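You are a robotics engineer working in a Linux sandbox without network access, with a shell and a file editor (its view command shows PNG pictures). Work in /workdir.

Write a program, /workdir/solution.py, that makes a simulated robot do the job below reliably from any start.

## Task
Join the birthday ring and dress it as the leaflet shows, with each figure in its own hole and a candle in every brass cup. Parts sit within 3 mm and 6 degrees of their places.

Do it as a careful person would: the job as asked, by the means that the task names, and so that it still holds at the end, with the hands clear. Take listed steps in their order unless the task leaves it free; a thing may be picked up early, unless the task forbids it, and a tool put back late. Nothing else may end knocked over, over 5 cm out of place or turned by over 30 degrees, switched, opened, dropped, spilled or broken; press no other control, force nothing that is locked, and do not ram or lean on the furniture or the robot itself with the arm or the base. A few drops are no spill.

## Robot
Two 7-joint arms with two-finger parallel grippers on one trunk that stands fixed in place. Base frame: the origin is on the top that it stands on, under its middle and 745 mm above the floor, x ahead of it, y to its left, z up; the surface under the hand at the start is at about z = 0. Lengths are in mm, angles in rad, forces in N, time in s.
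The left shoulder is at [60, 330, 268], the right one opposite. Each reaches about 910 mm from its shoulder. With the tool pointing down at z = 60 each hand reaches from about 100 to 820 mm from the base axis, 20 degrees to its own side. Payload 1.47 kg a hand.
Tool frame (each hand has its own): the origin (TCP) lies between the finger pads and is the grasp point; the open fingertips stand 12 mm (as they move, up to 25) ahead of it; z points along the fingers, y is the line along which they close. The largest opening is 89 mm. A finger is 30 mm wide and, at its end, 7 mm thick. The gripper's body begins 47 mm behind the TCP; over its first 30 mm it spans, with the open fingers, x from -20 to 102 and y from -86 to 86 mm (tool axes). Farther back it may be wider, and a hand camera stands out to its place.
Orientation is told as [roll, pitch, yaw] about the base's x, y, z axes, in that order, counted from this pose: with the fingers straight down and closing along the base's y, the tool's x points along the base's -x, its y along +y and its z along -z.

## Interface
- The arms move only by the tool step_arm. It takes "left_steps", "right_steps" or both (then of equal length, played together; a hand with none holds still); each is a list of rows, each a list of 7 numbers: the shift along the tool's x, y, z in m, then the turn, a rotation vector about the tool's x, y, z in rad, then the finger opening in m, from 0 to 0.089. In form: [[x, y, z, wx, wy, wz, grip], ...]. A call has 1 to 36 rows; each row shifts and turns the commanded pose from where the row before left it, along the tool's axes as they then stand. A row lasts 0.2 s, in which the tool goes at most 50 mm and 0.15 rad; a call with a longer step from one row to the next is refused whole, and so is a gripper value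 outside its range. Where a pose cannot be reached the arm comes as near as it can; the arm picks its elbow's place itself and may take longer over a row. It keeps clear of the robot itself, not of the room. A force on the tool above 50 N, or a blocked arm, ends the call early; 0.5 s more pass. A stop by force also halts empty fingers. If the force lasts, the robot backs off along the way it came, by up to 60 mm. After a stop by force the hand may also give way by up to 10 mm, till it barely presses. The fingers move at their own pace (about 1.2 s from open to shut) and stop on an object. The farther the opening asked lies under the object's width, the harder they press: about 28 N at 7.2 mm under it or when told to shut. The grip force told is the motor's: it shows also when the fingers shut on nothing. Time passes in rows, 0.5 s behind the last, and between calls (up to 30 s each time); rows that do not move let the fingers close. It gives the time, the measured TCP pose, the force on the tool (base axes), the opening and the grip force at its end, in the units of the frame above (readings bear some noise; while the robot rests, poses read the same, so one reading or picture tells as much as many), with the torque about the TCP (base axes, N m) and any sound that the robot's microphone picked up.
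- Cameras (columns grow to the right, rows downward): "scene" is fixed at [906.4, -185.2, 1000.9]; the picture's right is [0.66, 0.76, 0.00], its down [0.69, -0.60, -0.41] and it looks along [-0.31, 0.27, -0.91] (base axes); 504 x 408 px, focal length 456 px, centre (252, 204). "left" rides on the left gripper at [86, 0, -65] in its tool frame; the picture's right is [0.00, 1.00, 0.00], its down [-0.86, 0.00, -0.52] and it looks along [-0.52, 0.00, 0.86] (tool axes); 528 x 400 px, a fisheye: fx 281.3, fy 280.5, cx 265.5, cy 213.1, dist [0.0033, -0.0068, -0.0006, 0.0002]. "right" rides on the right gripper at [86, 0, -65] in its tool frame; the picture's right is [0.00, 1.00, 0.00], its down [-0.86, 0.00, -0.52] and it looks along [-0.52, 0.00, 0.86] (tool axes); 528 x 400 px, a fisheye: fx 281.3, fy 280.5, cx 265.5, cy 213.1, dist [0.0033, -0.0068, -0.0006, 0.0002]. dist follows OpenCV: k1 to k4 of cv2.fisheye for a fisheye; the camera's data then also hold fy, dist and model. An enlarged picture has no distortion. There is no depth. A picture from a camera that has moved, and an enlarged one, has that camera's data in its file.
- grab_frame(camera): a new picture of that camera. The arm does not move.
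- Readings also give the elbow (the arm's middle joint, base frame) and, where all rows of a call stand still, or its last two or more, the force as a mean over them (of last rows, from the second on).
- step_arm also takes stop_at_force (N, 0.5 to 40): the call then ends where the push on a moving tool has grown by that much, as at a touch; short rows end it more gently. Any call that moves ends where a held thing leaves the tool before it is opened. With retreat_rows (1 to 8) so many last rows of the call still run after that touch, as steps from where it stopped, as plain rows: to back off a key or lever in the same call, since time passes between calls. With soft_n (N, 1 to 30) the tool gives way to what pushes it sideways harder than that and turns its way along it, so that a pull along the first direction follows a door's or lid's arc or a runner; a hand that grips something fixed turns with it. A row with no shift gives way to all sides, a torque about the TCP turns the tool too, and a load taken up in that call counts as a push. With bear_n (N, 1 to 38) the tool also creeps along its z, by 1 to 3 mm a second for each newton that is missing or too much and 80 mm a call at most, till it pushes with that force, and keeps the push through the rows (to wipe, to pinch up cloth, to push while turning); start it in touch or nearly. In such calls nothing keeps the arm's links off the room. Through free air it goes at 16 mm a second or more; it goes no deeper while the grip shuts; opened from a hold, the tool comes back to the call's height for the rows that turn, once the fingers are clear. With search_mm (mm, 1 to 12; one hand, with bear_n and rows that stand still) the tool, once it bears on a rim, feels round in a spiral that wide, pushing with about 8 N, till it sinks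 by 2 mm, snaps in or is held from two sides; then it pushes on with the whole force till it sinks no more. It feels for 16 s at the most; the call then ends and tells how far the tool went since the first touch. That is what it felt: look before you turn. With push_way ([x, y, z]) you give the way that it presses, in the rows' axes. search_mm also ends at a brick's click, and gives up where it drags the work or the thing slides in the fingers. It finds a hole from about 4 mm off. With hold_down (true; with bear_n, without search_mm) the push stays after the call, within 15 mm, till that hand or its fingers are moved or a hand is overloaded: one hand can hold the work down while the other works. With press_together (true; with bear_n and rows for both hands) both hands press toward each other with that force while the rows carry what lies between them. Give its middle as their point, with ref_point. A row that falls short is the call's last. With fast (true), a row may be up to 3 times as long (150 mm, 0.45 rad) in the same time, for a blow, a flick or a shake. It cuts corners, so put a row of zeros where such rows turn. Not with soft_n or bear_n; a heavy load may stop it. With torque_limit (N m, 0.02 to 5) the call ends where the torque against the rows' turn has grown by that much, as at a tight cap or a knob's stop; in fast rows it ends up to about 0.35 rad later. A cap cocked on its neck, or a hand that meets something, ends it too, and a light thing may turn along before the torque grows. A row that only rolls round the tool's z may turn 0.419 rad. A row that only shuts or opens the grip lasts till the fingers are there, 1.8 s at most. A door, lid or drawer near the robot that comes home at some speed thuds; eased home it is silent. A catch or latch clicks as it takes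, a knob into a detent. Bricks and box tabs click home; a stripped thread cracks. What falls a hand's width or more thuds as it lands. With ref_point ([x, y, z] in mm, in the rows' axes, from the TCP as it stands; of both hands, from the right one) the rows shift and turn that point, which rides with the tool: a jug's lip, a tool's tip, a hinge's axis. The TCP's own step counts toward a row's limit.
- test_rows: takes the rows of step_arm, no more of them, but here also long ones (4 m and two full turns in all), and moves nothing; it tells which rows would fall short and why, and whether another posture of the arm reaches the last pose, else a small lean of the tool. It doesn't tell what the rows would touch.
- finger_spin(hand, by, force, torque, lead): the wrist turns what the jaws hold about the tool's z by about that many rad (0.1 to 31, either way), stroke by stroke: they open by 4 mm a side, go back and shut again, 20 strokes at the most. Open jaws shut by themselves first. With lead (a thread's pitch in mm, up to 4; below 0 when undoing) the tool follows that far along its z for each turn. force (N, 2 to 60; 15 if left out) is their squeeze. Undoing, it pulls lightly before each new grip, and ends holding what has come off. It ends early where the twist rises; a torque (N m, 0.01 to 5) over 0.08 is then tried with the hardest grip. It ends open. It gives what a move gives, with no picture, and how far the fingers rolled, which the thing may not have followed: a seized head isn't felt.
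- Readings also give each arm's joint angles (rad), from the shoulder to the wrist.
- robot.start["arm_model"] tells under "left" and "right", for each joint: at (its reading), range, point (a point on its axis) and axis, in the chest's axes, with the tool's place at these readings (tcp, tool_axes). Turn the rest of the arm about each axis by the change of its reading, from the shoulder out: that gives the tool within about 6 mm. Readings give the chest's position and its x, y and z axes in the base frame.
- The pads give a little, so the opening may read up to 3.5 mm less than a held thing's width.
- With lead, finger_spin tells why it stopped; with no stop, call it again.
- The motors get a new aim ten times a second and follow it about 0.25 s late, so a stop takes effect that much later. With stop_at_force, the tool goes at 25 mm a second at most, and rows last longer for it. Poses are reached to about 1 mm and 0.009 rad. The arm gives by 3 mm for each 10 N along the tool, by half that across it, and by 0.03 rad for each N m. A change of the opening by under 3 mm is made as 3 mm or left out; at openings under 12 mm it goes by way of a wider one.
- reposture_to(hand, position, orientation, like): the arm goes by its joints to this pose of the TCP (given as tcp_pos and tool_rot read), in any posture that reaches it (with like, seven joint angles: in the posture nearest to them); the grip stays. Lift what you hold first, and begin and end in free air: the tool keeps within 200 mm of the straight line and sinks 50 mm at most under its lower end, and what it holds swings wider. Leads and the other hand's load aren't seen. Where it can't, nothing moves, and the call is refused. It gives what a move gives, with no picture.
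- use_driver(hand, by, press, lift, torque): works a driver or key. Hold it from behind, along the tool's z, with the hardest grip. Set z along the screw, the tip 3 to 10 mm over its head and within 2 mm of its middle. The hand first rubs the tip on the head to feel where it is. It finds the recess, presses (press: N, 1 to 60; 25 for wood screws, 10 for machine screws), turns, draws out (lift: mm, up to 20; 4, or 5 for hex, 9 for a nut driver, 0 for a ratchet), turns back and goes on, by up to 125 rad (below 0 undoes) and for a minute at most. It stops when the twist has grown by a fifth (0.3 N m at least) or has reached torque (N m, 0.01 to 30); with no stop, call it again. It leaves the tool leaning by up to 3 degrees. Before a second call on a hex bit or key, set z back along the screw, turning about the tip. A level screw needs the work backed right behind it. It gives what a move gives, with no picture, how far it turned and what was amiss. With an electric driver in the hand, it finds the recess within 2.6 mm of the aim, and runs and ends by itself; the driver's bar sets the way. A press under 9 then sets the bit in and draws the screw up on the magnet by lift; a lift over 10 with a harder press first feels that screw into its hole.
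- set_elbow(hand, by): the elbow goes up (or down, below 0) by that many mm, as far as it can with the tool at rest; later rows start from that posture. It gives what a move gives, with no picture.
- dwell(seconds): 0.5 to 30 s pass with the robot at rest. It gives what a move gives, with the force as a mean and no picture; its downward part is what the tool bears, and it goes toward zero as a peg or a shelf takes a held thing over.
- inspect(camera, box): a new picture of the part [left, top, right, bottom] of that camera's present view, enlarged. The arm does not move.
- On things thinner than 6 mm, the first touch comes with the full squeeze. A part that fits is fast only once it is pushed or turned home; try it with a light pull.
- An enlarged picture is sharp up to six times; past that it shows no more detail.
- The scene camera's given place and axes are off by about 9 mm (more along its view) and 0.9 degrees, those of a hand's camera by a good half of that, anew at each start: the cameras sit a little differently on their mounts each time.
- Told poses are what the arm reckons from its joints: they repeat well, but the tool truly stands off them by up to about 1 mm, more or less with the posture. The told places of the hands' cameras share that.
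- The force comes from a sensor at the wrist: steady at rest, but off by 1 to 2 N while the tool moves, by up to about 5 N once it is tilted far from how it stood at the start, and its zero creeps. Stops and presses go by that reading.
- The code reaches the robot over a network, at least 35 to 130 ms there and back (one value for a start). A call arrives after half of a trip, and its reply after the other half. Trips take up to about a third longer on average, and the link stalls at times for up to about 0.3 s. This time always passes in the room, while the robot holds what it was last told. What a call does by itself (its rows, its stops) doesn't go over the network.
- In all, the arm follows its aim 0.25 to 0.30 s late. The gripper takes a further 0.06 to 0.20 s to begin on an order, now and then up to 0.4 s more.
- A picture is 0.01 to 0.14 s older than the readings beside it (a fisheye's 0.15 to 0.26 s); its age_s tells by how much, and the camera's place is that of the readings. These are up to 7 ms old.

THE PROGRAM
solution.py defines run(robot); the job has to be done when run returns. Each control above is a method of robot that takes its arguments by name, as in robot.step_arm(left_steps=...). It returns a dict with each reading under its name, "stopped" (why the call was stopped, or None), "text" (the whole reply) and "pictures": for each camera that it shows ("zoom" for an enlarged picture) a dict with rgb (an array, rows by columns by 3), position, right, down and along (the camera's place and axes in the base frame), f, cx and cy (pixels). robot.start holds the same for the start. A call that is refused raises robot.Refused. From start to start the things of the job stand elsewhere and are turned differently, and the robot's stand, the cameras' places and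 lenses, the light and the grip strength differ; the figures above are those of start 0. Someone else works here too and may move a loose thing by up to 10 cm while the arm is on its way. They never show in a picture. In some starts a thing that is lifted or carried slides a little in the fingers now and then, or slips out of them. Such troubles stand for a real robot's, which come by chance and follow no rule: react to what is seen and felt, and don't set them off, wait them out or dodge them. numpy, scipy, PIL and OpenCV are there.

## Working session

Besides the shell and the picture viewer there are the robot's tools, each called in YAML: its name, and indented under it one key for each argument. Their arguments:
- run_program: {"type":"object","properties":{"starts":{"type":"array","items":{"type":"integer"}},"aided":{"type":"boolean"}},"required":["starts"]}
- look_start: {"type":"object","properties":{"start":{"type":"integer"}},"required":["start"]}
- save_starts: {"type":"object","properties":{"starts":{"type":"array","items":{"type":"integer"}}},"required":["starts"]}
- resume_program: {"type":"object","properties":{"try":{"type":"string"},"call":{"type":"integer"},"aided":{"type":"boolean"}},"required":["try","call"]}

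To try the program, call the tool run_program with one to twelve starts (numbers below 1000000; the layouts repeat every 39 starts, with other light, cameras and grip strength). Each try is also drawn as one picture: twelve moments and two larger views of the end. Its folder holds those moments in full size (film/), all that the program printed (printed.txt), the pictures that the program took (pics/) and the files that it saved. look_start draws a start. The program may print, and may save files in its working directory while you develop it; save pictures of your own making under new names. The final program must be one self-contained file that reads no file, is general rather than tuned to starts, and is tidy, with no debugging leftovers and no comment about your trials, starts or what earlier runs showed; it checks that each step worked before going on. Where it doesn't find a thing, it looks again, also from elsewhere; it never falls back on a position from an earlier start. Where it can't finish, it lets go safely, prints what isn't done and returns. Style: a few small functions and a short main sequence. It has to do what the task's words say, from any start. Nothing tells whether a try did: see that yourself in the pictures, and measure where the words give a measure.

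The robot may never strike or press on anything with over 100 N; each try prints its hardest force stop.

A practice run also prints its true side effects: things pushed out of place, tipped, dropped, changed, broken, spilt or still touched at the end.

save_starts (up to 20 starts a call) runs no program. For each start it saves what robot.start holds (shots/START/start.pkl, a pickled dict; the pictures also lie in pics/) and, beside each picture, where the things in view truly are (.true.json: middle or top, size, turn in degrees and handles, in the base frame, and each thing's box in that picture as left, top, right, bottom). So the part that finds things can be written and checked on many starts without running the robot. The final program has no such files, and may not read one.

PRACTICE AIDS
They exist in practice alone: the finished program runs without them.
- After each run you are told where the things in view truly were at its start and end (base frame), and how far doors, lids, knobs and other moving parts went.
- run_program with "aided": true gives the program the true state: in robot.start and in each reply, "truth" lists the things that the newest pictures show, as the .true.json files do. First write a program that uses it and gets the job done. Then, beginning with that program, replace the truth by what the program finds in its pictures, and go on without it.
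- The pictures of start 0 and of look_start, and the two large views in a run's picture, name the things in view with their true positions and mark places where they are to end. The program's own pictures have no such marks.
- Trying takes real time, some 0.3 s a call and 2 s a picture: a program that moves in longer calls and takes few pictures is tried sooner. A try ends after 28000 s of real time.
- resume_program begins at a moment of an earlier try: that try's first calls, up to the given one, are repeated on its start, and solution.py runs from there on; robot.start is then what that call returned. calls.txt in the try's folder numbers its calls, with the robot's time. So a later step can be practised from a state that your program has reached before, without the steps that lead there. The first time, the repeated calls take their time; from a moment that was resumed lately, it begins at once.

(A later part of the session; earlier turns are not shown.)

```bash
cd /workdir && cat src/a_model.py src/b_hand.py
```

```text
"""Join the birthday ring and dress it as its leaflet shows.

The hand cameras fit models of the parts to their pictures; a height map made
from those fits keeps the hands clear. Lengths are in mm, poses are 4 x 4
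matrices in the base frame, and most helpers also take stacks of poses.
"""
from collections import namedtuple
from contextlib import suppress
from functools import cached_property, lru_cache
from itertools import pairwise, product

import cv2
import numpy as np
from numpy.linalg import inv, norm
from scipy.spatial import ConvexHull
from scipy.spatial.transform import Rotation

rng = np.random.default_rng(0)
UP = np.array([0., 0, 1])


class Setback(Exception):
    """A step did not go as it should have."""


# ---------------------------------------------------------------- geometry

def twist(vector):
    """The pose for a shift (first three numbers) and a rotation vector."""
    vector = np.asarray(vector, float)
    pose = np.zeros(vector.shape[:-1] + (4, 4))
    turns = Rotation.from_rotvec(vector[..., 3:].reshape(-1, 3)).as_matrix()
    pose[..., :3, :3] = turns.reshape(vector.shape[:-1] + (3, 3))
    pose[..., :3, 3] = vector[..., :3]
    pose[..., 3, 3] = 1
    return pose


def untwist(pose):
    turns = Rotation.from_matrix(pose[..., :3, :3].reshape(-1, 3, 3)).as_rotvec()
    return np.concatenate([pose[..., :3, 3], turns.reshape(pose.shape[:-2] + (3,))], -1)


def shift(x=0, y=0, z=0):
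    return twist(np.stack(np.broadcast_arrays(x, y, z, 0, 0, 0), -1))


def turn(x=0, y=0, z=0):
    """A turn about one axis, in degrees."""
    return twist(np.radians(np.stack(np.broadcast_arrays(0, 0, 0, x, y, z), -1)))


def apply(pose, points):
    return points @ pose[..., :3, :3].swapaxes(-1, -2) + pose[..., None, :3, 3]


def unit(vector):
    return vector / (norm(vector, axis=-1, keepdims=True) + 1e-9)


def swing(old, new):
    """The twist that turns one direction into another by the shortest way."""
    axis = np.cross(old, new)
    angle = np.arctan2(norm(axis, axis=-1), (old * new).sum(-1))
    return np.concatenate([0 * axis, unit(axis) * angle[..., None]], -1)


def tilt(pose):
    """Degrees between the pose's z axis and the vertical."""
    return np.degrees(np.arccos(np.clip(pose[..., 2, 2], -1, 1)))


def heading(pose):
    """Degrees by which the pose is turned about z."""
    return np.degrees(np.arctan2(-pose[..., 0, 1], pose[..., 1, 1]))


def grid(*axes):
    return np.array(list(product(*axes)), float)


def circle(radius, z, count=32):
    angle = np.arange(count) * 2 * np.pi / count
    return np.c_[radius * np.cos(angle), radius * np.sin(angle), np.full(count, z)]


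# ------------------------------------------------------------------ the kit

class Shape:
    """A body made of convex pieces, each a paint and its corner points.

    rims are the edges of its holes. Each of its holds is a frame, whose y axis
    is the line along which the fingers close, the width there and how much it is disliked.
    """

    def __init__(self, pieces, rims=(), holds=(), is_round=False):
        self.pieces, self.rims, self.holds, self.is_round = pieces, rims, holds, is_round
        self.corners = np.vstack([corners for _, corners in pieces])
        self.breaks = np.cumsum([len(corners) for _, corners in pieces])[:-1]
        self.middle = (self.corners.min(0) + self.corners.max(0)) / 2
        self.radius = norm(self.corners - self.middle, axis=1).max()
        painted = [piece for piece in pieces if piece[0] not in ("wood", "stem")]
        self.paints = {paint for paint, _ in painted}
        self.cloud = scatter([corners for _, corners in painted], 160 if self.radius < 100 else 2400)

    def moved(self, pose):
        return Shape([(paint, apply(pose, corners)) for paint, corners in self.pieces],
                     [apply(pose, rim) for rim in self.rims])

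    @cached_property
    def rests(self):
        """The poses in which it stays put on a level surface, the upright one first."""
        tipped = turn(y=np.arange(-1, 170 if self.is_round else 2)) @ shift(*-self.middle)
        heights = -apply(tipped, self.corners)[..., 2].min(1)
        return [shift(z=heights[i]) @ tipped[i] for i in range(1, len(tipped) - 1)
                if heights[i] == heights[max(i - 12, 0):i + 13].min()]


def scatter(pieces, count):
    """Points spread evenly over convex pieces, just under their surface."""
    hulls = [ConvexHull(corners) for corners in pieces]
    faces = np.vstack([hull.points[hull.simplices] - .7 * hull.equations[:, None, :3] for hull in hulls])
    areas = norm(np.cross(faces[:, 1] - faces[:, 0], faces[:, 2] - faces[:, 0]), axis=1)
    chosen = np.searchsorted(areas.cumsum(), (np.arange(count) + .5) * areas.sum() / count)
    return np.einsum("nk,nkd->nd", rng.dirichlet([1] * 3, count), faces[chosen])


def turned(holds, *sections, rims=()):
    """A round part from (height, width, dislike) holds and (paint, height, radius, height, radius, ...) sections."""
    pieces = [(paint, np.vstack([circle(r, z) for z, r in np.reshape(profile, (-1, 2))]))
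              for paint, *profile in sections]
    return Shape(pieces, rims, [(shift(z=z), *hold) for z, *hold in holds], is_round=True)


def quarter(paint):
    """A ring quarter; its origin is under the middle of its arc, x points outward."""
    def spot(radius, angle, along=0):
        return apply(turn(z=angle), np.array([[radius, along, 0.]]))[0, :2] - [RING_RADIUS, 0]

    def prism(outline, chamfer=1.2):
        return np.array([[*corner, z] for corner in outline for z in (chamfer, 20 - chamfer)])

    angles = np.linspace(-33, 45, 14)
    pieces = [np.vstack([prism([spot(r, t) for r in (58, 100) for t in (a, (a + b) / 2, b)]),
                         prism([spot(r, t) for r in (59.2, 98.8) for t in (a, min(b, 44))], 0)])
              for a, b in zip(angles, angles[1:])]
    inner, outer = spot(69.1, -45, 12.3), spot(88.9, -45, 12.3)
    pieces += [prism([spot(73, 45), spot(85, 45), spot(88.4, 45, 12), spot(69.6, 45, 12)]),
               prism([spot(58, -45), spot(72.8, -45), inner, spot(58, -33)]),
               prism([spot(85.2, -45), outer] + [spot(100, t) for t in (-45, -41, -37, -33)]),
               prism([spot(58, -33), inner, outer, spot(100, -33)])]
    rims = [apply(around(angle), circle(8.25, 18.8, 24)) for angle in (-22.5, 22.5)]
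    holds = [(around(angle) @ shift(-1, 0, 12) @ turn(z=side), 44, abs(angle) / 40 + hides_socket)
             for angle in (0, -12, 12) for side, hides_socket in ((90, 0), (-90, 1))]
    return Shape([(paint, corners) for corners in pieces], rims, holds)


def around(angle, slack=0):
    """From a quarter's origin, so many degrees on round the ring; slack in the joints widens the ring."""
    return shift(-RING_RADIUS - slack) @ turn(z=angle) @ shift(RING_RADIUS + slack)


RING_RADIUS, SLACK, SITE = 79, .3, 110
BOARD_TOP, RACK_TOP, TALLEST = 9, 23, 88
LEAFLET_LEAN = turn(y=-27)
PEG = (0, 7, 1, 8, 12, 8)
SHAPES = {
    "board": Shape([("grey", grid((-155, 155), (-370, 370), (0, BOARD_TOP)))]
                   + [("wood", grid((x - half, x + half), (129, 321), (BOARD_TOP, RACK_TOP)))
                      for x, half in ((-105, 14), (-15, 16), (75, 16))]),
    "leaflet": Shape([("paper", apply(LEAFLET_LEAN, grid((-2, 0), (y, y + 70), (low, high))))
                      for y in range(-210, 210, 70) for low, high in pairwise(np.linspace(0, 297 ** .6, 12) ** (1 / .6))]),
    **{paint: quarter(paint) for paint in ("green", "yellow", "red", "blue")},
    "toadstool": turned([(43, 37, 0)], ("wood", *PEG), ("stem", 12, 11.2, 15, 11, 38, 8.6),
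                        ("red", 38, 18.4, 43.5, 18.8, 48.5, 16.8, 53.6, 12.7, 56.6, 5.8, 58, 1)),
    "fir": turned([(17, 33.3, 0), (36.3, 27.4, .7), (52.5, 19.4, 2)],
                  ("wood", *PEG), ("green", 12, 16.6, 20.8, 16.7, 35, 9),
                  ("green", 34.6, 13.7, 38, 13.7, 51.5, 6.5), ("green", 51.2, 9.7, 53.8, 9.7, 70, 1)),
    "gnome": turned([(22, 25, 0), (49, 22.4, 2)], ("wood", *PEG), ("blue", 12, 12.6, 25.8, 12.6, 39, 7.3),
                    ("wood", 39, 7.4, 42.3, 10, 49, 10), ("blue", 49, 11.2, 72, .8)),
    "acorn": turned([(40, 30, 0)], ("wood", *PEG), ("brown", 12, 10, 18, 13.3, 37, 14.1),
                    ("brown", 36.3, 15.2, 43.1, 15.2, 49, 11, 51.5, 2), ("brown", 51, 2.2, 59, 1.9)),
    "cup": turned([(22, 19.5, 0), (14, 29.5, 2)], ("brass", *PEG), ("brass", 12, 12.7, 14.3, 14.9),
                  ("brass", 14.5, 9.5, 28.5, 9.8), rims=[circle(7.7, 28.5, 24)]),
    "candle": turned([(56, 12, 0)], ("wax", 0, 6.2, 70.5, 6.25, 79, 1)),
}
QUARTERS = ("green", "yellow", "red", "blue")
FIGURES = ("toadstool", "fir", "acorn", "gnome")

# The leaflet's steps in their order: what goes where, counted from which quarter.
Place = namedtuple("Place", "kind quarter offset")
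PLACES = ([Place(kind, quarter, around(90, SLACK)) for quarter, kind in zip(QUARTERS, QUARTERS[1:])]
          + [Place("cup", quarter, around(-22.5) @ shift(z=8)) for quarter in QUARTERS]
          + [Place(kind, quarter, around(22.5) @ shift(z=8)) for quarter, kind in zip(QUARTERS, FIGURES)]
          + [Place("candle", quarter, around(-22.5) @ shift(z=22)) for quarter in QUARTERS])


class Thing:
    """A thing on the table. It has no pose while it is missing or in a hand."""

    def __init__(self, kind, shape=None):
        self.kind, self.shape = kind, shape or SHAPES[kind]
        self.pose = self.place = self.taken_at = self.held_at = None
        self.detours = 0

    @property
    def middle(self):
        return apply(self.pose, self.shape.middle[None])[0]

    @property
    def points(self):
        return apply(self.pose, self.shape.corners)


# ------------------------------------------------------- the hand and the arm

DOWN = turn(y=180)
CAMERA = shift(86.3, 0, -64.8) @ turn(y=-31.13) @ turn(z=90)
OPEN = 89
HOME = np.array([.5, .1, -.9, 1.65, .07, 1.4, -.4])


def fingertip(gap):
    """How far the fingertips stand ahead of the TCP at this opening."""
    return 25 - (gap / 2 - 7) ** 2 / 108


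def finger_boxes(gap):
    """Pads, backs and links of both fingers, as x, y and z ranges in the tool frame."""
    sizes = [(16, 7, 0, 40), (8, 14, 8, 46), (14, 20, 38, 56), (9, 35, 50, 68), (9, 48, 60, 90)]
    tip = fingertip(gap)
    return [((-half, half), sorted((side * gap / 2, side * (gap / 2 + thick))), (tip - back, tip - front))
            for half, thick, front, back in sizes for side in (-1, 1)]


BODY_BOXES = [((-25, 25), (-52, 52), (-85, -47)), ((-38, 38), (-52, 52), (-150, -85)),
              ((-38, 38), (-38, 38), (-290, -150)), ((-56, -33), (-17, 17), (-122, -82)),
              ((73, 103), (-14, 14), (-86, -55)), ((37, 90), (-10, 10), (-130, -75))]


@lru_cache(None)
def hand_points(gap, margin):
    """Points on the hand's surface, grown by a margin (by half of it at the fingertips)."""
    points = []
    for box, extra in [(box, 0) for box in finger_boxes(gap)] + [(box, 3) for box in BODY_BOXES]:
        low, high = np.transpose(box) + [[-margin - extra], [margin + extra]]
        high[2] = min(high[2], fingertip(gap) + margin / 2)
        step = 6 if high[2] > 0 else 18 if high[2] < -120 else 11
        block = grid(*[np.linspace(a, b, int((b - a) / step) + 2) for a, b in zip(low, high)])
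        points.append(block[((block == low) | (block == high)).any(1)])
    return np.vstack(points)


class Heights:
    """The height of whatever stands on the table, in cells of 1 mm."""
    CORNER = np.array([-100, -800])

    def __init__(self, things, floor=0):
        self.top = np.full((1600, 1100), floor, np.float32)
        pieces = [apply(thing.pose, corners) for thing in things for _, corners in thing.shape.pieces]
        for corners in sorted(pieces, key=lambda corners: corners[:, 2].max()):
            outline = cv2.convexHull(np.rint(corners[:, :2] - self.CORNER).astype(np.int32))
            cv2.fillConvexPoly(self.top, outline, max(corners[:, 2].max(), floor))
        self.top = cv2.dilate(self.top, np.ones((3, 3), np.uint8))

    def cells(self, points):
        cell = np.rint(points[..., :2] - self.CORNER).astype(int)
        return cell[..., 1].clip(0, 1599), cell[..., 0].clip(0, 1099)

    def under(self, points):
        return self.top[self.cells(points)]

    def room(self, points):
        """How far the bare board, or the bare table, stretches around each point."""
        bare = (self.top == cv2.erode(self.top, None)) & (self.top < BOARD_TOP + 1)
        return cv2.distanceTransform(np.uint8(bare), cv2.DIST_L2, 3)[self.cells(points)]

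    def clearance(self, points, floor=0):
        """The least height of each set of points over what stands under them, or over a raised floor."""
        return (points[..., 2] - np.maximum(self.under(points), floor)).min(-1)


def raised(tool, height):
    """The tool pose drawn up, in the plane between the fingers."""
    up = unit(UP - tool[2, 1] * tool[:3, 1])
    return shift(*up * height / up[2]) @ tool


def sweep(start, goals, long_way, steps):
    """Straight paths to the goals, on which the tool rolls the short or the long way round."""
    share = np.linspace(0, 1, steps + 1)[:, None, None]
    swings = swing(start[:3, 2], goals[:, :3, 2])
    rolls = heading(inv(twist(swings) @ start) @ goals)
    rolls -= long_way * np.copysign(360, rolls)
    paths = twist(share * swings) @ start @ turn(z=share[..., 0] * rolls)
    paths[..., :3, 3] = start[:3, 3] + share * (goals[:, :3, 3] - start[:3, 3])
    return paths


class Arm:
    """One arm: its readings, its kinematics and its moves."""

    def __init__(self, robot, side):
        self.robot, self.side = robot, side
        self.reading = robot.start
        self.lens = robot.start["pictures"][side]
        self.mount = np.eye(4)
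        self.grey = None
        self.grip = OPEN
        self.load = None
        model = robot.start["arm_model"][side]
        chest = np.array(robot.start["chest position"])
        self.zero, self.limits = np.array(model["at"]), np.array(model["range"])
        self.pivots, self.axes = np.array(model["point"]) + chest, unit(np.array(model["axis"]))
        self.tool = shift(*(model["tcp"] + chest))
        self.tool[:3, :3] = Rotation.from_matrix(np.transpose(model["tool_axes"])).as_matrix()
        self.home = self.chain(HOME[None])[0][0]

    def read(self, name):
        return np.array(self.reading[f"{self.side}_{name}"])

    @property
    def joints(self):
        return self.read("joint angles")

    @property
    def pose(self):
        turned_by = Rotation.from_euler("xyz", self.read("tool_rot")).as_rotvec()
        return twist([*self.read("tcp_pos"), *turned_by]) @ DOWN

    def chain(self, joints):
        """Tool poses, joint places and joint axes for rows of joint angles."""
        links = twist(np.pad((joints - self.zero)[..., None] * self.axes, ((0, 0), (0, 0), (3, 0))))
        links[..., :3, 3] = self.pivots - np.einsum("njab,jb->nja", links[..., :3, :3], self.pivots)
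        for i in range(1, 7):
            links[:, i] = links[:, i - 1] @ links[:, i]
        pivots = np.einsum("njab,jb->nja", links[..., :3, :3], self.pivots) + links[..., :3, 3]
        return links[:, 6] @ self.tool, pivots, np.einsum("njab,jb->nja", links[..., :3, :3], self.axes)

    def follow(self, paths, joints, margin=0):
        """Foresee how the joints follow the paths: their effort (inf if they can't) and their places."""
        joints = np.tile(joints, (paths.shape[1], 1))
        effort, places = np.zeros(len(joints)), []
        low, high = (self.limits + [.06, -.06]).T
        low[[0, 3]] = -.2, .45  # keeps the shoulder's housing off the leaflet, and the elbow bent
        for poses in [*paths, paths[-1]]:
            tool, pivots, axes = self.chain(joints)
            error = np.c_[(poses - tool)[:, :3, 3] / 300, untwist(poses @ inv(tool))[:, 3:]]
            jacobian = np.concatenate([np.cross(axes, tool[:, None, :3, 3] - pivots) / 300, axes], 2)
            square = jacobian.swapaxes(1, 2) @ jacobian + 1e-4 * np.eye(6)
            step = (jacobian @ np.linalg.solve(square, error[..., None]))[..., 0].clip(-.5, .5)
            joints = joints + step
            beyond = (joints < low) & (step < 0) | (joints > high) & (step > 0)
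            stuck = (beyond & (abs(step) > .01)).any(1) | (np.linalg.det(square) < .15)
            effort += np.where(stuck, np.inf, abs(step).max(1))
            places.append(pivots)
        cramped = ((joints < low + margin) | (joints > high - margin)).any(1)
        return np.where(cramped | (norm(error, axis=1) > .03), np.inf, effort), np.array(places)

    def efforts(self, goals, heights, joints):
        """The effort to get from these joint angles to each goal, the short way round and the long way."""
        paths = sweep(self.chain(joints[None])[0][0], np.r_[goals, goals], np.repeat([0, 1], len(goals)), 24)
        effort, places = self.follow(paths, joints, margin=.2 if self.load else .3)
        return np.where(heights.clearance(link_points(places[-1])) < 0, np.inf, effort).reshape(2, -1)

    def may_reach(self, goals):
        """Whether the goals, and the room for hovering over them, lie in the arm's own part of the room."""
        wrists = apply(goals, np.array([[0, 0, -247.]]))[..., 0, :] - self.pivots[0]
        above = wrists + np.maximum(160 - goals[..., 2, 3:], 0) * UP
        inward = -np.sign(self.pivots[0, 1]) * np.array([wrists[..., 1], goals[..., 1, 3] - self.pivots[0, 1]])
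        excess = [norm(above, axis=-1) - 705, 230 - norm(wrists[..., :2], axis=-1), inward.max(0) - 580]
        at_hand = norm((goals - self.pose)[..., :3, 3], axis=-1) < 50
        return np.max(excess, 0) < (10 + 15 * at_hand if self.load else 0)

    def bulk(self):
        """Points a little outside the hand and its load, in the tool frame."""
        points = [hand_points(int(max(self.read("finger_gap"), self.grip)), 10)]
        if self.load:
            held = apply(self.load.held_at, self.load.shape.corners)
            points += [held + 10 * step for step in np.r_[np.eye(3), -np.eye(3)]]
        return np.vstack(points)

    def note(self, reading):
        """Take in the reply to a move and make sure of the load; tells why the move stopped, if it did."""
        gap, self.reading = self.read("finger_gap"), reading
        dropped = "left the tool" in str(reading["stopped"]) or self.read("finger_gap") < 3
        if self.load and (dropped or self.read("finger_gap") < gap - 4):
            kind, self.load = self.load.kind, None if dropped else self.load
            raise Setback(f"the {kind} has slipped")
        if "blocked" in str(reading["stopped"]):
            raise Setback(f"the {self.side} arm is blocked")
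        return reading["stopped"]

    def step(self, rows, **guard):
        return self.note(self.robot.step_arm(**{f"{self.side}_steps": rows}, **guard))

    def move(self, way, pace=40, **guard):
        """Go through the poses in straight lines, `pace` mm a row; tells why it stopped, if it did."""
        aims = []
        for here, there in zip([self.pose, *way], way):
            change = untwist(inv(here) @ there)
            count = int(max(norm(change[:3]) / pace, norm(change[3:]) / .125)) + 1
            aims += list(here @ twist(np.linspace(0, 1, count + 1)[1:, None] * change))
        for first in range(0, len(aims), 36):
            poses = np.array([self.pose, *aims[first:first + 36]])
            steps = untwist(inv(poses[:-1]) @ poses[1:]) * [.001, .001, .001, 1, 1, 1]
            stopped = self.step([[*step, self.grip / 1000] for step in steps.tolist()], **guard)
            miss = untwist(inv(self.pose) @ poses[-1])
            if stopped or norm(miss[:3]) > 6 or norm(miss[3:]) > .024:
                return stopped or "it fell short"
        return None

    def hold_still(self):
        self.step([[0, 0, 0, 0, 0, 0, self.grip / 1000]])

    def set_grip(self, gap):
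        self.grip = float(min(gap, OPEN))
        self.hold_still()

    def route(self, hover, goal, heights, margin):
        """A way up as far as needed, across, and down to `hover`, if the arm can follow one and go on to the goal."""
        start = self.pose
        paths = sweep(start, np.array([hover, hover]), np.arange(2), 96)
        links = link_points(self.follow(paths, self.joints)[1][1:].reshape(-1, 7, 3))
        lack = np.maximum(10 - heights.clearance(apply(paths, self.bulk()), floor=0 if self.load else TALLEST),
                          -heights.clearance(links).reshape(-1, 2))
        paths[..., 2, 3] = np.maximum(paths[..., 2, 3], (paths[..., 2, 3] + lack).max(0))
        whole = np.r_[np.linspace(start, paths[0], 5), paths[::2], np.linspace(paths[-1], goal, 8)]
        efforts, places = self.follow(whole, self.joints, margin)
        efforts[heights.clearance(link_points(places[-1])) < -10] = np.inf
        if efforts.min() == np.inf:
            return None
        path = paths[:, efforts.argmin()]
        rows = (norm(untwist(inv(path[0]) @ path[1]).reshape(2, 3), axis=1) / [40, .12]).max() * 96
        rise, *across = path[np.rint(np.linspace(0, 96, int(rows) + 2)).astype(int)]
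        return [rise] * (1 + (rise[2, 3] > start[2, 3] + 5)) + across + [across[-1], hover]

    def travel(self, hover, goal, heights):
        """Go and hover over the goal, by way of home if the arm would be cramped there otherwise."""
        way = self.route(hover, goal, heights, margin=.12)
        if not way:
            self.rest(heights)
            way = self.route(hover, goal, heights, margin=0)
        stopped = self.move(way, pace=43) if way else "there is no way"
        if stopped:
            raise Setback(f"the {self.side} hand did not get there: {stopped}")

    def rest(self, heights):
        """Go home by the joints, in short stages; rise first where a stage would pass too low."""
        for _ in range(12):
            joints = self.joints
            if norm((self.pose - self.home)[:3, 3]) < 30 and abs(HOME - joints).max() < .3:
                return
            stages = np.ceil(abs((HOME - joints) / [.8, .8, .8, .8, .8, .8, 2]).max())
            way = np.linspace(joints, joints + (HOME - joints) / stages, 12)
            path = self.chain(way)[0]
            lack = 10 - heights.clearance(apply(path, self.bulk()), floor=TALLEST).min()
            if lack > 0:
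                self.move([shift(z=lack + 15) @ self.pose])
                continue
            angles = Rotation.from_matrix((path[-1] @ DOWN)[:3, :3]).as_euler("xyz")
            try:
                self.note(self.robot.reposture_to(hand=self.side, position=path[-1, :3, 3].tolist(),
                                                  orientation=angles.tolist(), like=way[-1].tolist()))
            except self.robot.Refused:
                self.move(path)


def link_points(pivots):
    """Points on the underside of upper arm, forearm and wrist."""
    share = np.linspace(0, 1, 9)[:, None]
    lines = [pivots[:, None, a] * (1 - share) + pivots[:, None, b] * share for a, b in ((1, 3), (3, 5))]
    underside = np.r_[circle(55, -10, 8), circle(35, -48, 6), [[0, 0, -58]]]
    return (np.concatenate(lines, 1)[:, 2:, None] + underside).reshape(len(pivots), -1, 3)
```

```bash
cd /workdir && cat src/f_work.py
```

```text
# ------------------------------------------------------------------ handling

Plan = namedtuple("Plan", "cost arm tool held_at width goals", defaults=[np.inf] + [None] * 5)
PLAY, HOVER, EASY = 12, 32, 7


@lru_cache(None)
def grips(shape):
    """The ways to hold a shape: how much each is disliked, the shape's pose in the tool frame and its width."""
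    choices = (grid(range(-150, 151, 10), (-12, -8, 0, 8, 12), (3, 5, 8, 12)) if shape.is_round
               else grid(range(-20, 21, 10), [0], (4, 7)))
    ways = []
    for (hold, width, dislike), (lean, aside, depth) in product(shape.holds, choices):
        held_at = inv(hold @ turn(y=lean) @ DOWN @ shift(aside, 0, depth - fingertip(width)))
        x, y, z = apply(held_at, shape.corners).T
        if not ((abs(y) > width / 2 + 1.5) & (abs(x) < 17) & (z < fingertip(width) + 2)).any():
            ways.append((dislike + (aside / 10) ** 2 + 5 / depth, held_at, width))
    return ways


def pinches(part):
    """Ways to pinch a part from above just as it lies, told like grips, and the pose in which to set it down."""
    pose, ways = likenesses(part.shape, part.pose)[0], []
    points = apply(pose, np.r_[part.shape.corners, part.shape.cloud])
    for spot, (yaw, lean, depth) in zip(rng.choice(points, 600), rng.uniform([0, -25, 1], [360, 25, 7], (600, 3))):
        tips = shift(*spot[:2], part.middle[2] - depth) @ turn(z=yaw) @ turn(y=lean) @ DOWN
        x, y, z = apply(inv(tips), points).T
        between = y[(abs(x) < 17) & (z < 2)]
        if len(between) > 10 and (width := np.ptp(between)) < 60:
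            tips = tips @ shift(y=between.min() + width / 2)
            dislike = (width + norm(tips[:3, 3] - part.middle)) / 10 + 3 / depth
            ways.append((dislike, shift(z=fingertip(width)) @ inv(tips) @ pose, width))
    return ways, turn(z=-heading(pose)) @ shift(*-part.middle[:2], 2 - points[:, 2].min()) @ pose


def likenesses(shape, pose):
    """All the poses in which a shape looks as it does in this one."""
    if not shape.is_round:
        return pose[None]
    if tilt(pose) > .5:
        pose = shift(*pose[:3, 3]) @ turn(z=np.degrees(np.arctan2(pose[1, 2], pose[0, 2]))) @ turn(y=tilt(pose))
    return pose @ turn(z=np.arange(0, 360, 15))


def awkwardness(tools):
    """A cost for leaning the hand; its fingers have to close along a fairly level line."""
    lean, slant = tilt(tools @ DOWN), abs(tools[:, 2, 1])
    return np.where((lean < 72) & (slant < .45), (lean / 35) ** 2 + lean / 60 + 3 * slant, np.inf)


def crowding(tools, width, heights, least):
    """The awkwardness of each tool pose, with a cost for coming near anything; `least` is the margin it must keep."""
    costs = awkwardness(tools)
    for margin, price in ((least, np.inf), (1, 6), (2.5, 2), (5, .8), (9, .4)):
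        able = np.flatnonzero(costs < np.inf)
        points = np.vstack([hand_points(int(width + play), margin) for play in (0, PLAY)])
        costs[able[heights.clearance(apply(tools[able], points)) < 0]] += price
    return costs


def best_plan(table, part, holds, goals, limit=np.inf):
    """The best way under a cost limit for one arm to take the part by one of the holds and set it into one of the goals."""
    heights, starts = table.heights(part), likenesses(part.shape, part.pose)
    least = 1 if table.setbacks < 3 else -1
    ways = [(dislike + rng.uniform(0, .2 + table.setbacks / 2), held_at, width, starts @ inv(held_at), goals @ inv(held_at))
            for dislike, held_at, width in holds]
    bounds = [dislike + awkwardness(takes).min() + awkwardness(puts).min(initial=np.inf)
              for dislike, _, _, takes, puts in ways]
    best = Plan(limit)
    for i in np.argsort(bounds):
        dislike, held_at, width, takes, puts = ways[i]
        if bounds[i] + .5 >= best.cost:
            break
        take_costs = crowding(takes, width, heights, least)
        if dislike + take_costs.min() >= best.cost:
            continue
        put_costs = crowding(puts, width, heights, least)
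        for arm in table.arms:
            if dislike + take_costs.min() + put_costs.min() + .3 < best.cost:
                cost, tool = easiest(arm, takes, take_costs, heights)
                cost += dislike + (easiest(arm, puts, put_costs, heights)[0] if cost < np.inf else 0)
                best = Plan(cost, arm, tool, held_at, width, goals) if cost < best.cost else best
    return best


def take(table, part, plan):
    """Hover over the part, make sure of it, grip it and lift it."""
    arm, tool, shape = plan.arm, plan.tool, part.shape
    arm.grip = round(plan.width + PLAY)
    fingertips = apply(tool, hand_points(arm.grip, 0))[:, 2].min()
    height = part.points[:, 2].max() + 15 - fingertips
    table.go(arm, tool, height)
    sights = table.sights([snap(arm, part.middle, shape.radius + 25)], part)
    pose, support = fit(sights, part.pose, centred(shape, part.pose), [.3, .3, .03, 1e-4, 1e-4, .003])
    if quality(sights, pose, support) < GOOD or norm(centred(shape, pose) - centred(shape, part.pose)) > 4:
        raise Setback(f"the {part.kind} is not where it was")
    tool = pose @ inv(part.pose) @ tool
    arm.move([raised(tool, height)])
    if arm.move([tool], pace=5, stop_at_force=5):
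        if norm((arm.pose - tool)[:3, 3]) > 3:
            raise Setback(f"the hand met something on its way to the {part.kind}")
        arm.move([raised(arm.pose, 1)])
    arm.set_grip(0)
    if abs(arm.read("finger_gap") - plan.width) > 4:
        raise Setback(f"the fingers did not shut on the {part.kind}")
    arm.load, part.pose, part.taken_at, part.held_at = part, None, plan.held_at, plan.held_at
    arm.move([raised(arm.pose, HOVER)], pace=12)


def see_load(arm):
    """Find how the part lies in the fingers.

    One picture tells little about distance, so the part is taken to have slid
    along the line of sight, or to have swivelled, only if that fits clearly better.
    """
    part, middle = arm.load, centred(arm.load.shape, arm.load.held_at)
    view = snap(arm, (arm.pose @ middle)[:3, 3], part.shape.radius + 12)
    sights, as_taken = [Sight(view, part, [])], view.tool @ part.taken_at
    pads = view.tool @ shift(z=fingertip(view.gap) - 7)
    along_sight = pads @ twist(swing(UP, unit((middle - CAMERA)[:3, 3])))
    pose, support = fit(sights, as_taken, along_sight, [1, 1, .1, .02, .006, .02], (3, 2, 1.3, .8, .5))
    guesses = [shift(z=-slide) @ pads @ turn(y=swivel) @ inv(pads) @ as_taken
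               for swivel, slide in product((0, -12, 12, -30, 30, -50, 50), (-2, 4, 10))]
    for guess, lead in [(view.tool @ part.held_at, .12), *product(guesses, [.18])]:
        slid = fit(sights, guess, pads, [2, 1, 2, .02, .1, .02], (6, 4, 3, 2, 1.3, .8, .5))
        if slid[1] > max(support + lead, .35 + lead):
            pose, support = slid
        if support > .57:
            break
    if support < .2:
        raise Setback(f"the {part.kind} has shifted in the fingers")
    part.held_at = inv(view.tool) @ pose


def best_tool(table, arm, goals, strain=.1):
    """The best tool pose that brings the load into one of the goals."""
    heights, tools = table.heights(), goals @ inv(arm.load.held_at)
    tool = easiest(arm, tools, crowding(tools, arm.read("finger_gap"), heights, least=-1), heights, strain)[1]
    if tool is None:
        raise Setback(f"there is no way to set the {arm.load.kind} down")
    return tool


def line_up(table, arm, place):
    """Hover over the place till the load and the ring, seen together, are in line; gives the pose to go down to."""
    for looks in range(5):
        tool = best_tool(table, arm, likenesses(arm.load.shape, table.goal(place)), strain=.1 + 10 * looks)
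        off = norm(untwist(inv(arm.pose) @ shift(z=HOVER) @ tool).reshape(2, 3), axis=1)
        if looks and (off < [3, .05]).all():
            return tool
        table.go(arm, tool, HOVER)
        see_load(arm)
        table.follow_ring([snap(arm, (table.goal(place) @ shift(z=20))[:3, 3], 110)])
    raise Setback(f"the {arm.load.kind} does not come into line with its place")


def let_go(arm):
    part, arm.load = arm.load, None
    part.pose = arm.pose @ part.held_at
    arm.set_grip(arm.read("finger_gap") + PLAY - 1)
    arm.move([raised(arm.pose, HOVER)], pace=12)


def press_home(arm, tool):
    """Go down to the tool pose, giving way where a rim pushes the load aside; tells whether it got there."""
    arm.move([shift(z=HOVER) @ tool])
    free_force, aside = arm.read("force"), np.zeros(3)
    arm.move([shift(z=-1) @ tool], pace=2, stop_at_force=4)
    for _ in range(4):
        if (arm.pose - tool)[2, 3] < 1.5:
            break
        rows = [[*step, 0, 0, 0, 0] for step in [(aside @ arm.pose[:3, :3] / 1000).tolist()] + [[0, 0, 0]] * 7]
        arm.step(rows, bear_n=7, push_way=(-arm.pose[2, :3]).tolist())
        push = arm.read("force") - free_force
        aside = unit(push * [1, 1, 0]) * .8 * (norm(push[:2]) > 1.5)
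        if push[2] > 4 and not aside.any():
            break
    return (arm.pose - tool)[2, 3] < 3


def insert(table, arm, place):
    """Put the load into its place. If it catches, line it up anew and try a little nearer and farther."""
    part = arm.load
    for nearer in (0, 0, 2, -2):
        tool = line_up(table, arm, place)
        to_camera = unit(((tool @ CAMERA) - table.goal(place))[:3, 3] * [1, 1, 0])
        if press_home(arm, shift(*nearer * to_camera) @ tool):
            let_go(arm)
            part.pose, part.place = table.goal(place), place
            return table.check_ring()
        arm.move([shift(z=HOVER) @ tool], pace=8)
    raise Setback(f"the {part.kind} does not go into its place")


def set_down(table, arm, berths):
    """Lower the load onto a free spot till it touches."""
    tool = best_tool(table, arm, berths)
    table.go(arm, tool, HOVER / 2)
    goal = tool @ arm.load.held_at
    see_load(arm)
    tool = best_tool(table, arm, goal[None])
    arm.move([shift(z=HOVER / 2) @ tool])
    arm.move([shift(z=-5) @ tool], pace=2, stop_at_force=3)
    let_go(arm)


def move_aside(table, part, limit):
    """Move a part to a free spot, upright unless that is much harder; tells whether there was a way under the limit."""
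    best = Plan(limit)
    options = [(grips(part.shape), rest, 11 * (tilt(rest) > 1)) for rest in part.shape.rests]
    if table.setbacks:
        options.append((*pinches(part), 25))
    for holds, rest, penalty in options:
        plan = best_plan(table, part, holds, table.berths(part, rest, part.middle), best.cost - penalty)
        best = plan if plan.arm else best
    if best.arm:
        part.detours += 1
        take(table, part, best)
        set_down(table, best.arm, best.goals)
    return bool(best.arm)


def in_the_way(table, part):
    """The loose parts that lie on this one or on the ring's site, the uppermost first."""
    def covers(other):
        points = apply(part.pose, part.shape.cloud)
        return other.middle[2] > part.middle[2] and (Heights([other]).under(points) > points[:, 2]).mean() > .05

    return sorted((other for other in table.loose(part)
                   if covers(other) or norm((other.points - table.centre())[:, :2], axis=1).min() < SITE),
                  key=lambda other: -other.middle[2])


def advance(table, place):
    """Fill the place, or else do one move that makes way for that."""
    goal = table.goal(place)
    part = min((part for part in table.loose() if part.kind == place.kind), default=None,
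               key=lambda part: norm(part.middle - goal[:3, 3]))
    if not part or not table.locate(part):
        raise Setback(f"a {place.kind} is missing")
    if part.place:
        return
    movers, plan = in_the_way(table, part), Plan()
    if not movers:
        plan = best_plan(table, part, grips(part.shape), likenesses(part.shape, goal))
    if not movers and plan.cost > EASY:
        gaps = {other: min(norm(other.middle - spot) for spot in (part.middle, goal[:3, 3])) for other in table.loose()}
        movers = sorted((other for other in gaps if other is part or not plan.arm and gaps[other] < 150 - 40 * other.detours),
                        key=lambda other: (other.detours - 2 * (tilt(other.pose) > 20), gaps[other]))
    for mover in movers:
        if mover is not part and not table.locate(mover):
            raise Setback(f"a {mover.kind} is missing")
        if mover.place or move_aside(table, mover, plan.cost - 1 - 4 * mover.detours):
            return
    if not plan.arm:
        raise Setback(f"there is no way to take the {part.kind}")
    take(table, part, plan)
    insert(table, plan.arm, place)
    table.setbacks = 0


def free_hands(table):
    """Set down whatever a hand still holds and draw the hands back."""
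    for arm in table.arms:
        if arm.load:
            put_away(table, arm)
        if arm.grip == 0:
            arm.set_grip(arm.read("finger_gap") + PLAY)
        if arm.pose[2, 3] < 150:
            arm.move([raised(arm.pose, 60)], pace=12)
    table.rest(*table.arms)


def put_away(table, arm):
    """Lower a load that cannot be used till it touches, over a free spot if there is a way to one."""
    part = arm.load
    with suppress(Setback):
        berths = np.concatenate([table.berths(part, rest, arm.pose[:3, 3]) for rest in part.shape.rests])
        table.go(arm, best_tool(table, arm, berths), HOVER)
    if arm.load:
        arm.load = None
        arm.move([shift(z=-150) @ arm.pose], pace=3, stop_at_force=3)


# ------------------------------------------------------------------- the job

def run(robot):
    table, in_order = Table(robot), False
    for _ in range(80):
        try:
            if not in_order:
                free_hands(table) if table.calibrated else table.calibrate()
                table.survey()
                table.check_ring()
                in_order = True
            if not table.unfilled():
                break
            advance(table, table.unfilled()[0])
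        except (Setback, robot.Refused) as setback:
            print(f"Setback: {setback}.")
            in_order, table.setbacks = False, table.setbacks + 1
            if table.setbacks > 8:
                break
    free_hands(table)
    for place in table.unfilled():
        print(f"Not done: the {place.kind} at the {place.quarter} quarter.")
```

```bash
cd /workdir && cat src/e_table.py
```

```text
# ----------------------------------------------------------------- the table

def viewpoint(arm, target, distance, earlier, heights):
    """A pose from which the arm's camera sees the target from a new side, if there is one."""
    yaw, lean, off = grid(np.arange(0, 360, 30) + rng.uniform(0, 30), (-20, 0, 20), (8, 18, 28)).T
    poses = (shift(*target) @ turn(z=yaw) @ turn(y=-lean) @ DOWN @ shift(*-CAMERA[:3, 3])
             @ turn(y=-off) @ shift(z=-distance) @ turn(y=off))
    rays = unit((poses @ CAMERA)[:, :3, 3] - target)
    hidden = heights.clearance(target + rays[:, None] * np.linspace(50, distance, 30)[:, None]) < 0
    cost = abs(lean) / 40 + 3 * np.maximum(.75 - rays[:, 2], 0) + 3 * hidden
    for view in earlier:
        apart = np.degrees(np.arccos((rays @ unit(view.camera[:3, 3] - target)).clip(-1, 1)))
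        cost += np.maximum(50 - apart, 0) / 8
    points = apply(poses, hand_points(int(arm.grip), 10))
    free = arm.may_reach(poses) & (heights.clearance(points) > 10) & (points[..., 2].min(1) > 90)
    return easiest(arm, poses, np.where(free, cost, np.inf), heights, strain=.3)[1]


def easiest(arm, poses, costs, heights, strain=.1):
    """The cost and the pose that is cheapest once the way there is counted in; no pose if none can be reached."""
    able = np.isfinite(costs) & arm.may_reach(poses)
    if not able.any():
        return np.inf, None
    direct, from_home = (arm.efforts(poses[able], heights, joints).min(0) for joints in (arm.joints, HOME))
    costs = costs[able] + strain * np.minimum(direct, from_home + 6)
    return costs.min(), poses[able][costs.argmin()] if costs.min() < np.inf else None


def snap(arm, target=None, radius=None):
    """A picture from the arm's camera; with a radius, an enlarged one of what lies about the target."""
    if not radius:
        return View(arm.robot.grab_frame(camera=arm.side)["pictures"][arm.side], arm)
    arm.hold_still()
    camera, size = arm.pose @ CAMERA, np.array(arm.lens["rgb"].shape[1::-1])
    half = arm.lens["f"] * np.arctan(radius / norm(target - camera[:3, 3]))
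    middle = project(arm.lens, camera, target).clip(0, size)
    box = np.r_[(middle - half).clip(0), (middle + half).clip(0, size)]
    return View(arm.robot.inspect(camera=arm.side, box=box.astype(int).tolist())["pictures"]["zoom"], arm)


class Table:
    """Where everything stands, and the looking that keeps this up to date."""

    def __init__(self, robot):
        self.arms = [Arm(robot, side) for side in ("left", "right")]
        self.board, self.leaflet = Thing("board"), Thing("leaflet")
        self.parts = [Thing(kind) for kind in (*QUARTERS, *FIGURES, *["cup"] * 4, *["candle"] * 4)]
        self.quarters = dict(zip(QUARTERS, self.parts))
        self.green = self.quarters["green"]
        self.green.place = Place("green", "green", np.eye(4))
        self.calibrated, self.setbacks = False, 0

    def known(self, *without):
        things = [self.board, self.leaflet, *self.parts]
        return [thing for thing in things if thing.pose is not None and thing not in without]

    def loose(self, *without):
        return [part for part in self.known(self.board, self.leaflet, *without) if not part.place]

    def joined(self):
        return [quarter for quarter in self.quarters.values() if quarter.place]

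    def unfilled(self):
        return [place for place in PLACES if not any(part.place is place for part in self.parts)]

    def centre(self):
        return (self.green.pose @ shift(-RING_RADIUS, 0, 20))[:3, 3]

    def goal(self, place):
        """Where a part belongs. A quarter aims to close the ring; one between two others shares any misfit."""
        before = self.quarters[place.quarter].pose
        if place.kind not in QUARTERS:
            return before @ place.offset
        count = QUARTERS.index(place.kind) + 1
        after = self.quarters[QUARTERS[count % 4]]
        start = before @ around(45, SLACK)
        end = (after.pose if after.place else self.green.pose @ around(90 * count, SLACK)) @ around(-45, SLACK)
        along = np.degrees(np.arctan2(end[1, 3] - start[1, 3], end[0, 3] - start[0, 3]))
        first, last = (shift(*joint[:3, 3]) @ turn(z=along - 90 + angle) @ around(-angle, SLACK)
                       for joint, angle in ((start, -45), (end, 45)))
        return (first + last) / 2 if after.place else first

    def fills(self, part, pose, place):
        """Whether the part, in this pose, sits in that place."""
        if part.kind != place.kind or not self.quarters[place.quarter].place:
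            return False
        off, middle = inv(self.goal(place)) @ pose, part.shape.middle[None]
        straight = tilt(off) < 6 if part.shape.is_round else tilt(off) < 3 and abs(heading(off)) < 6
        return straight and norm(apply(off, middle) - middle) < 3

    def heights(self, *without):
        return Heights(self.known(*without), floor=270 if self.leaflet.pose is None else 0)

    def sights(self, views, thing, *without):
        return [Sight(view, thing, self.known(thing, *without)) for view in views]

    def rest(self, *arms):
        for arm in arms:
            arm.rest(self.heights())

    def go(self, arm, goal, height=0):
        """Send an arm to hover so high over a goal, with the other one out of its way."""
        self.rest(*[other for other in self.arms if other is not arm])
        arm.travel(shift(z=height) @ goal if arm.load else raised(goal, height), goal, self.heights())

    def look(self, target, distance, count, radius=None, arms=None):
        """Pictures of the target from several sides, by the nearer arm as far as it can."""
        views, heights = [], self.heights()
        for arm in arms or sorted(self.arms, key=lambda arm: norm(arm.home[:3, 3] - target)):
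            while len(views) < count and (pose := viewpoint(arm, target, distance, views, heights)) is not None:
                self.go(arm, pose)
                views.append(snap(arm, target, radius))
        if not views:
            raise Setback("no camera gets a view of the spot")
        return views

    def calibrate(self):
        """Find each camera's true seat by looking at the green quarter."""
        def fit_seat(pose, seat):
            arm.mount = seat
            return *fit(sights, pose, pose, 9 * FLAT, (14, 14, 10, 8, 6, 4, 3, 2, 1, 1, .7, .7),
                        mount_leeway=(6, 6, 10, .012, .012, .012)), arm.mount

        self.find_large_things()
        for arm in self.arms:
            views = [view for distance in (280, 190) for view in self.look(self.green.middle, distance, 2, 90, [arm])]
            sights = self.sights(views, self.green)
            either_way = self.green.pose, self.green.pose @ shift(-12) @ turn(z=180)
            guesses = product(either_way, shift(*grid((-7, 0, 7), (-7, 0, 7)).T))
            self.green.pose, support, arm.mount = surest(fit_seat(*guess) for guess in guesses)
            if support < SURE:
                arm.mount = np.eye(4)
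                raise Setback(f"the {arm.side} camera cannot make out the green quarter")
        self.calibrated = True

    def find_large_things(self):
        """Find the board, the leaflet and the ring from high above."""
        views = []
        self.rest(*self.arms)
        for arm in self.arms:
            self.go(arm, shift(rng.uniform(590, 620), .25 * arm.home[1, 3], 340) @ turn(z=180) @ DOWN)
            views.append(snap(arm))
            if not self.calibrated:
                ahead = views[-1].pixels(grid(range(400, 650, 10), range(-300, 250, 10), [BOARD_TOP]))
                arm.grey = np.median(sample(views[-1].colour, ahead[None])[0], 0)
        x, y = grid(range(340, 740, 20), range(-300, 300, 20)).T
        self.board.pose = search_flat([Sight(view, self.board, []) for view in views], shift(x, y))
        x, y, yaw = grid(range(-360, -140, 20), range(-240, 240, 20), (-20, -10, 0, 10, 20)).T
        self.leaflet.pose = search_flat([Sight(view, self.leaflet, []) for view in views],
                                        self.board.pose @ shift(x, y) @ turn(z=yaw))
        if self.green.pose is None:
            self.green.pose = self.board.pose @ shift(z=BOARD_TOP)
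        span, frame = 180 // len(self.joined()), shift(*self.centre())
        x, y, yaw = grid(range(-135, 136, 15), range(-135, 136, 15), range(-span, span, 15)).T
        self.shift_ring(search_flat(self.ring_sights(views, *self.parts),
                                    frame @ shift(x, y) @ turn(z=yaw) @ inv(frame) @ self.green.pose))

    def survey(self):
        """Look over the whole table, follow what has moved and find what is missing."""
        self.find_large_things()
        views = []
        for y in (-330, -110, 110, 330):
            views += self.look(apply(self.board.pose, rng.normal([[-10, y, 20]], [30, 20, 0]))[0], 300, 3)
        for part in self.loose():
            pose, sureness = refine(self.sights(views, part), part.pose)
            part.pose = pose if sureness > GOOD else None
        for part in self.parts:
            if part.pose is None:
                self.find(part, views)

    def find(self, part, views):
        for part.pose, sureness in search(self.sights(views, part), self.board.pose, self.leaflet.pose):
            if sureness > SURE or self.locate(part):
                return
        part.pose = None

    def locate(self, part):
        """Look closely at where a part is thought to be; note what place it fills and tell whether it is there."""
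        for _ in range(3):
            aim = part.middle
            sights = self.sights(self.look(aim, 200, 3, part.shape.radius + 45), part)
            part.pose, sureness = surest([refine(sights, part.pose), search_near(sights, aim, 6)])
            if sureness < LIKELY or norm(part.middle - aim) < 20:
                break
        part.place = None
        if sureness > GOOD:
            part.place = next((place for place in self.unfilled() if self.fills(part, part.pose, place)), None)
        else:
            part.pose = None
        for other in self.parts:
            if other.place and not self.quarters[other.place.quarter].place:
                other.place = None
        return sureness > GOOD

    def ring_sights(self, views, *without):
        """Sights of all the joined quarters, each as a part of the green one."""
        members = {quarter: Thing(quarter.kind, quarter.shape.moved(inv(self.green.pose) @ quarter.pose))
                   for quarter in self.joined()}
        return [Sight(view, member, self.known(quarter, *without))
                for quarter, member in members.items() for view in views]

    def shift_ring(self, green_pose):
        change = green_pose @ inv(self.green.pose)
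        for part in self.parts:
            if part.place:
                part.pose = change @ part.pose

    def follow_ring(self, views):
        """The ring lies loose, so every use of it begins with fitting it anew."""
        sights = self.ring_sights(views)
        pose, support = fit(sights, self.green.pose, shift(*self.centre()), 3 * FLAT + [0, 0, .3, 0, 0, 0],
                            (8, 5, 3, 2, 1.3, .8))
        if quality(sights, pose, support) < GOOD:
            raise Setback("the ring is not where it was")
        self.shift_ring(pose)

    def check_ring(self):
        """Measure each joint of the ring, and look whether all that has been put in place is there."""
        views = self.look(self.centre(), 250, 3, 125)
        self.follow_ring(views)
        for quarter in self.joined():
            quarter.pose = fit(self.sights(views, quarter), quarter.pose, quarter.pose, FLAT, (3, 2, 1.3, .8))[0]
        placed = [part for part in self.parts[1:] if part.place]
        with_candle = [part.place.quarter for part in placed if part.kind == "candle"]
        for part in placed:
            if part.place and not (part.kind == "cup" and part.place.quarter in with_candle):
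                part.pose = self.goal(part.place) if part.shape.is_round else part.pose
                pose, sureness = refine(self.sights(views, part), part.pose)
                if not (sureness > GOOD and self.fills(part, pose, part.place) or self.locate(part)):
                    raise Setback(f"a {part.kind} is gone from its place")

    def berths(self, part, rest, near):
        """Poses for a part on this side of the table, with room around it; a lying one points to the table's middle."""
        heights, count = self.heights(part), 3000
        x, y, yaw = rng.uniform([-140, -250, 0], [140, 450, 360], (count, 3)).T * [[1], [np.copysign(1, near[1])], [1]]
        yaw = np.copysign(90, -y) if part.shape.is_round and tilt(rest) > 1 else yaw
        spin = rng.choice([0, 180 * part.shape.is_round], count)
        poses = shift(self.board.pose[0, 3] + x, y) @ turn(z=yaw) @ rest @ turn(z=spin)
        poses[:, 2, 3] += heights.under(poses[:, :3, 3])
        points = apply(poses, np.r_[part.shape.corners[::6], part.shape.cloud[::3]])
        from_ring = norm((points - self.centre())[..., :2], axis=2).min(1)
        from_edge = ([self.board.pose[0, 3] + 160, 530] - abs(points[..., :2])).min((1, 2))
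        room = np.min([heights.room(points).min(1), from_ring - SITE, from_edge], 0)
        hand_room = heights.room(apply(poses, grid([0], [0], (90, 150)))).min(1)
        way = from_ring + norm(poses[:, :3, 3] - near, axis=1) / 2
        faults = way / 10 - np.minimum(room, 45) - np.minimum(hand_room, 45) + rng.uniform(0, 30, count)
        return poses[room > 8][np.argsort(faults[room > 8])[:80]]
```

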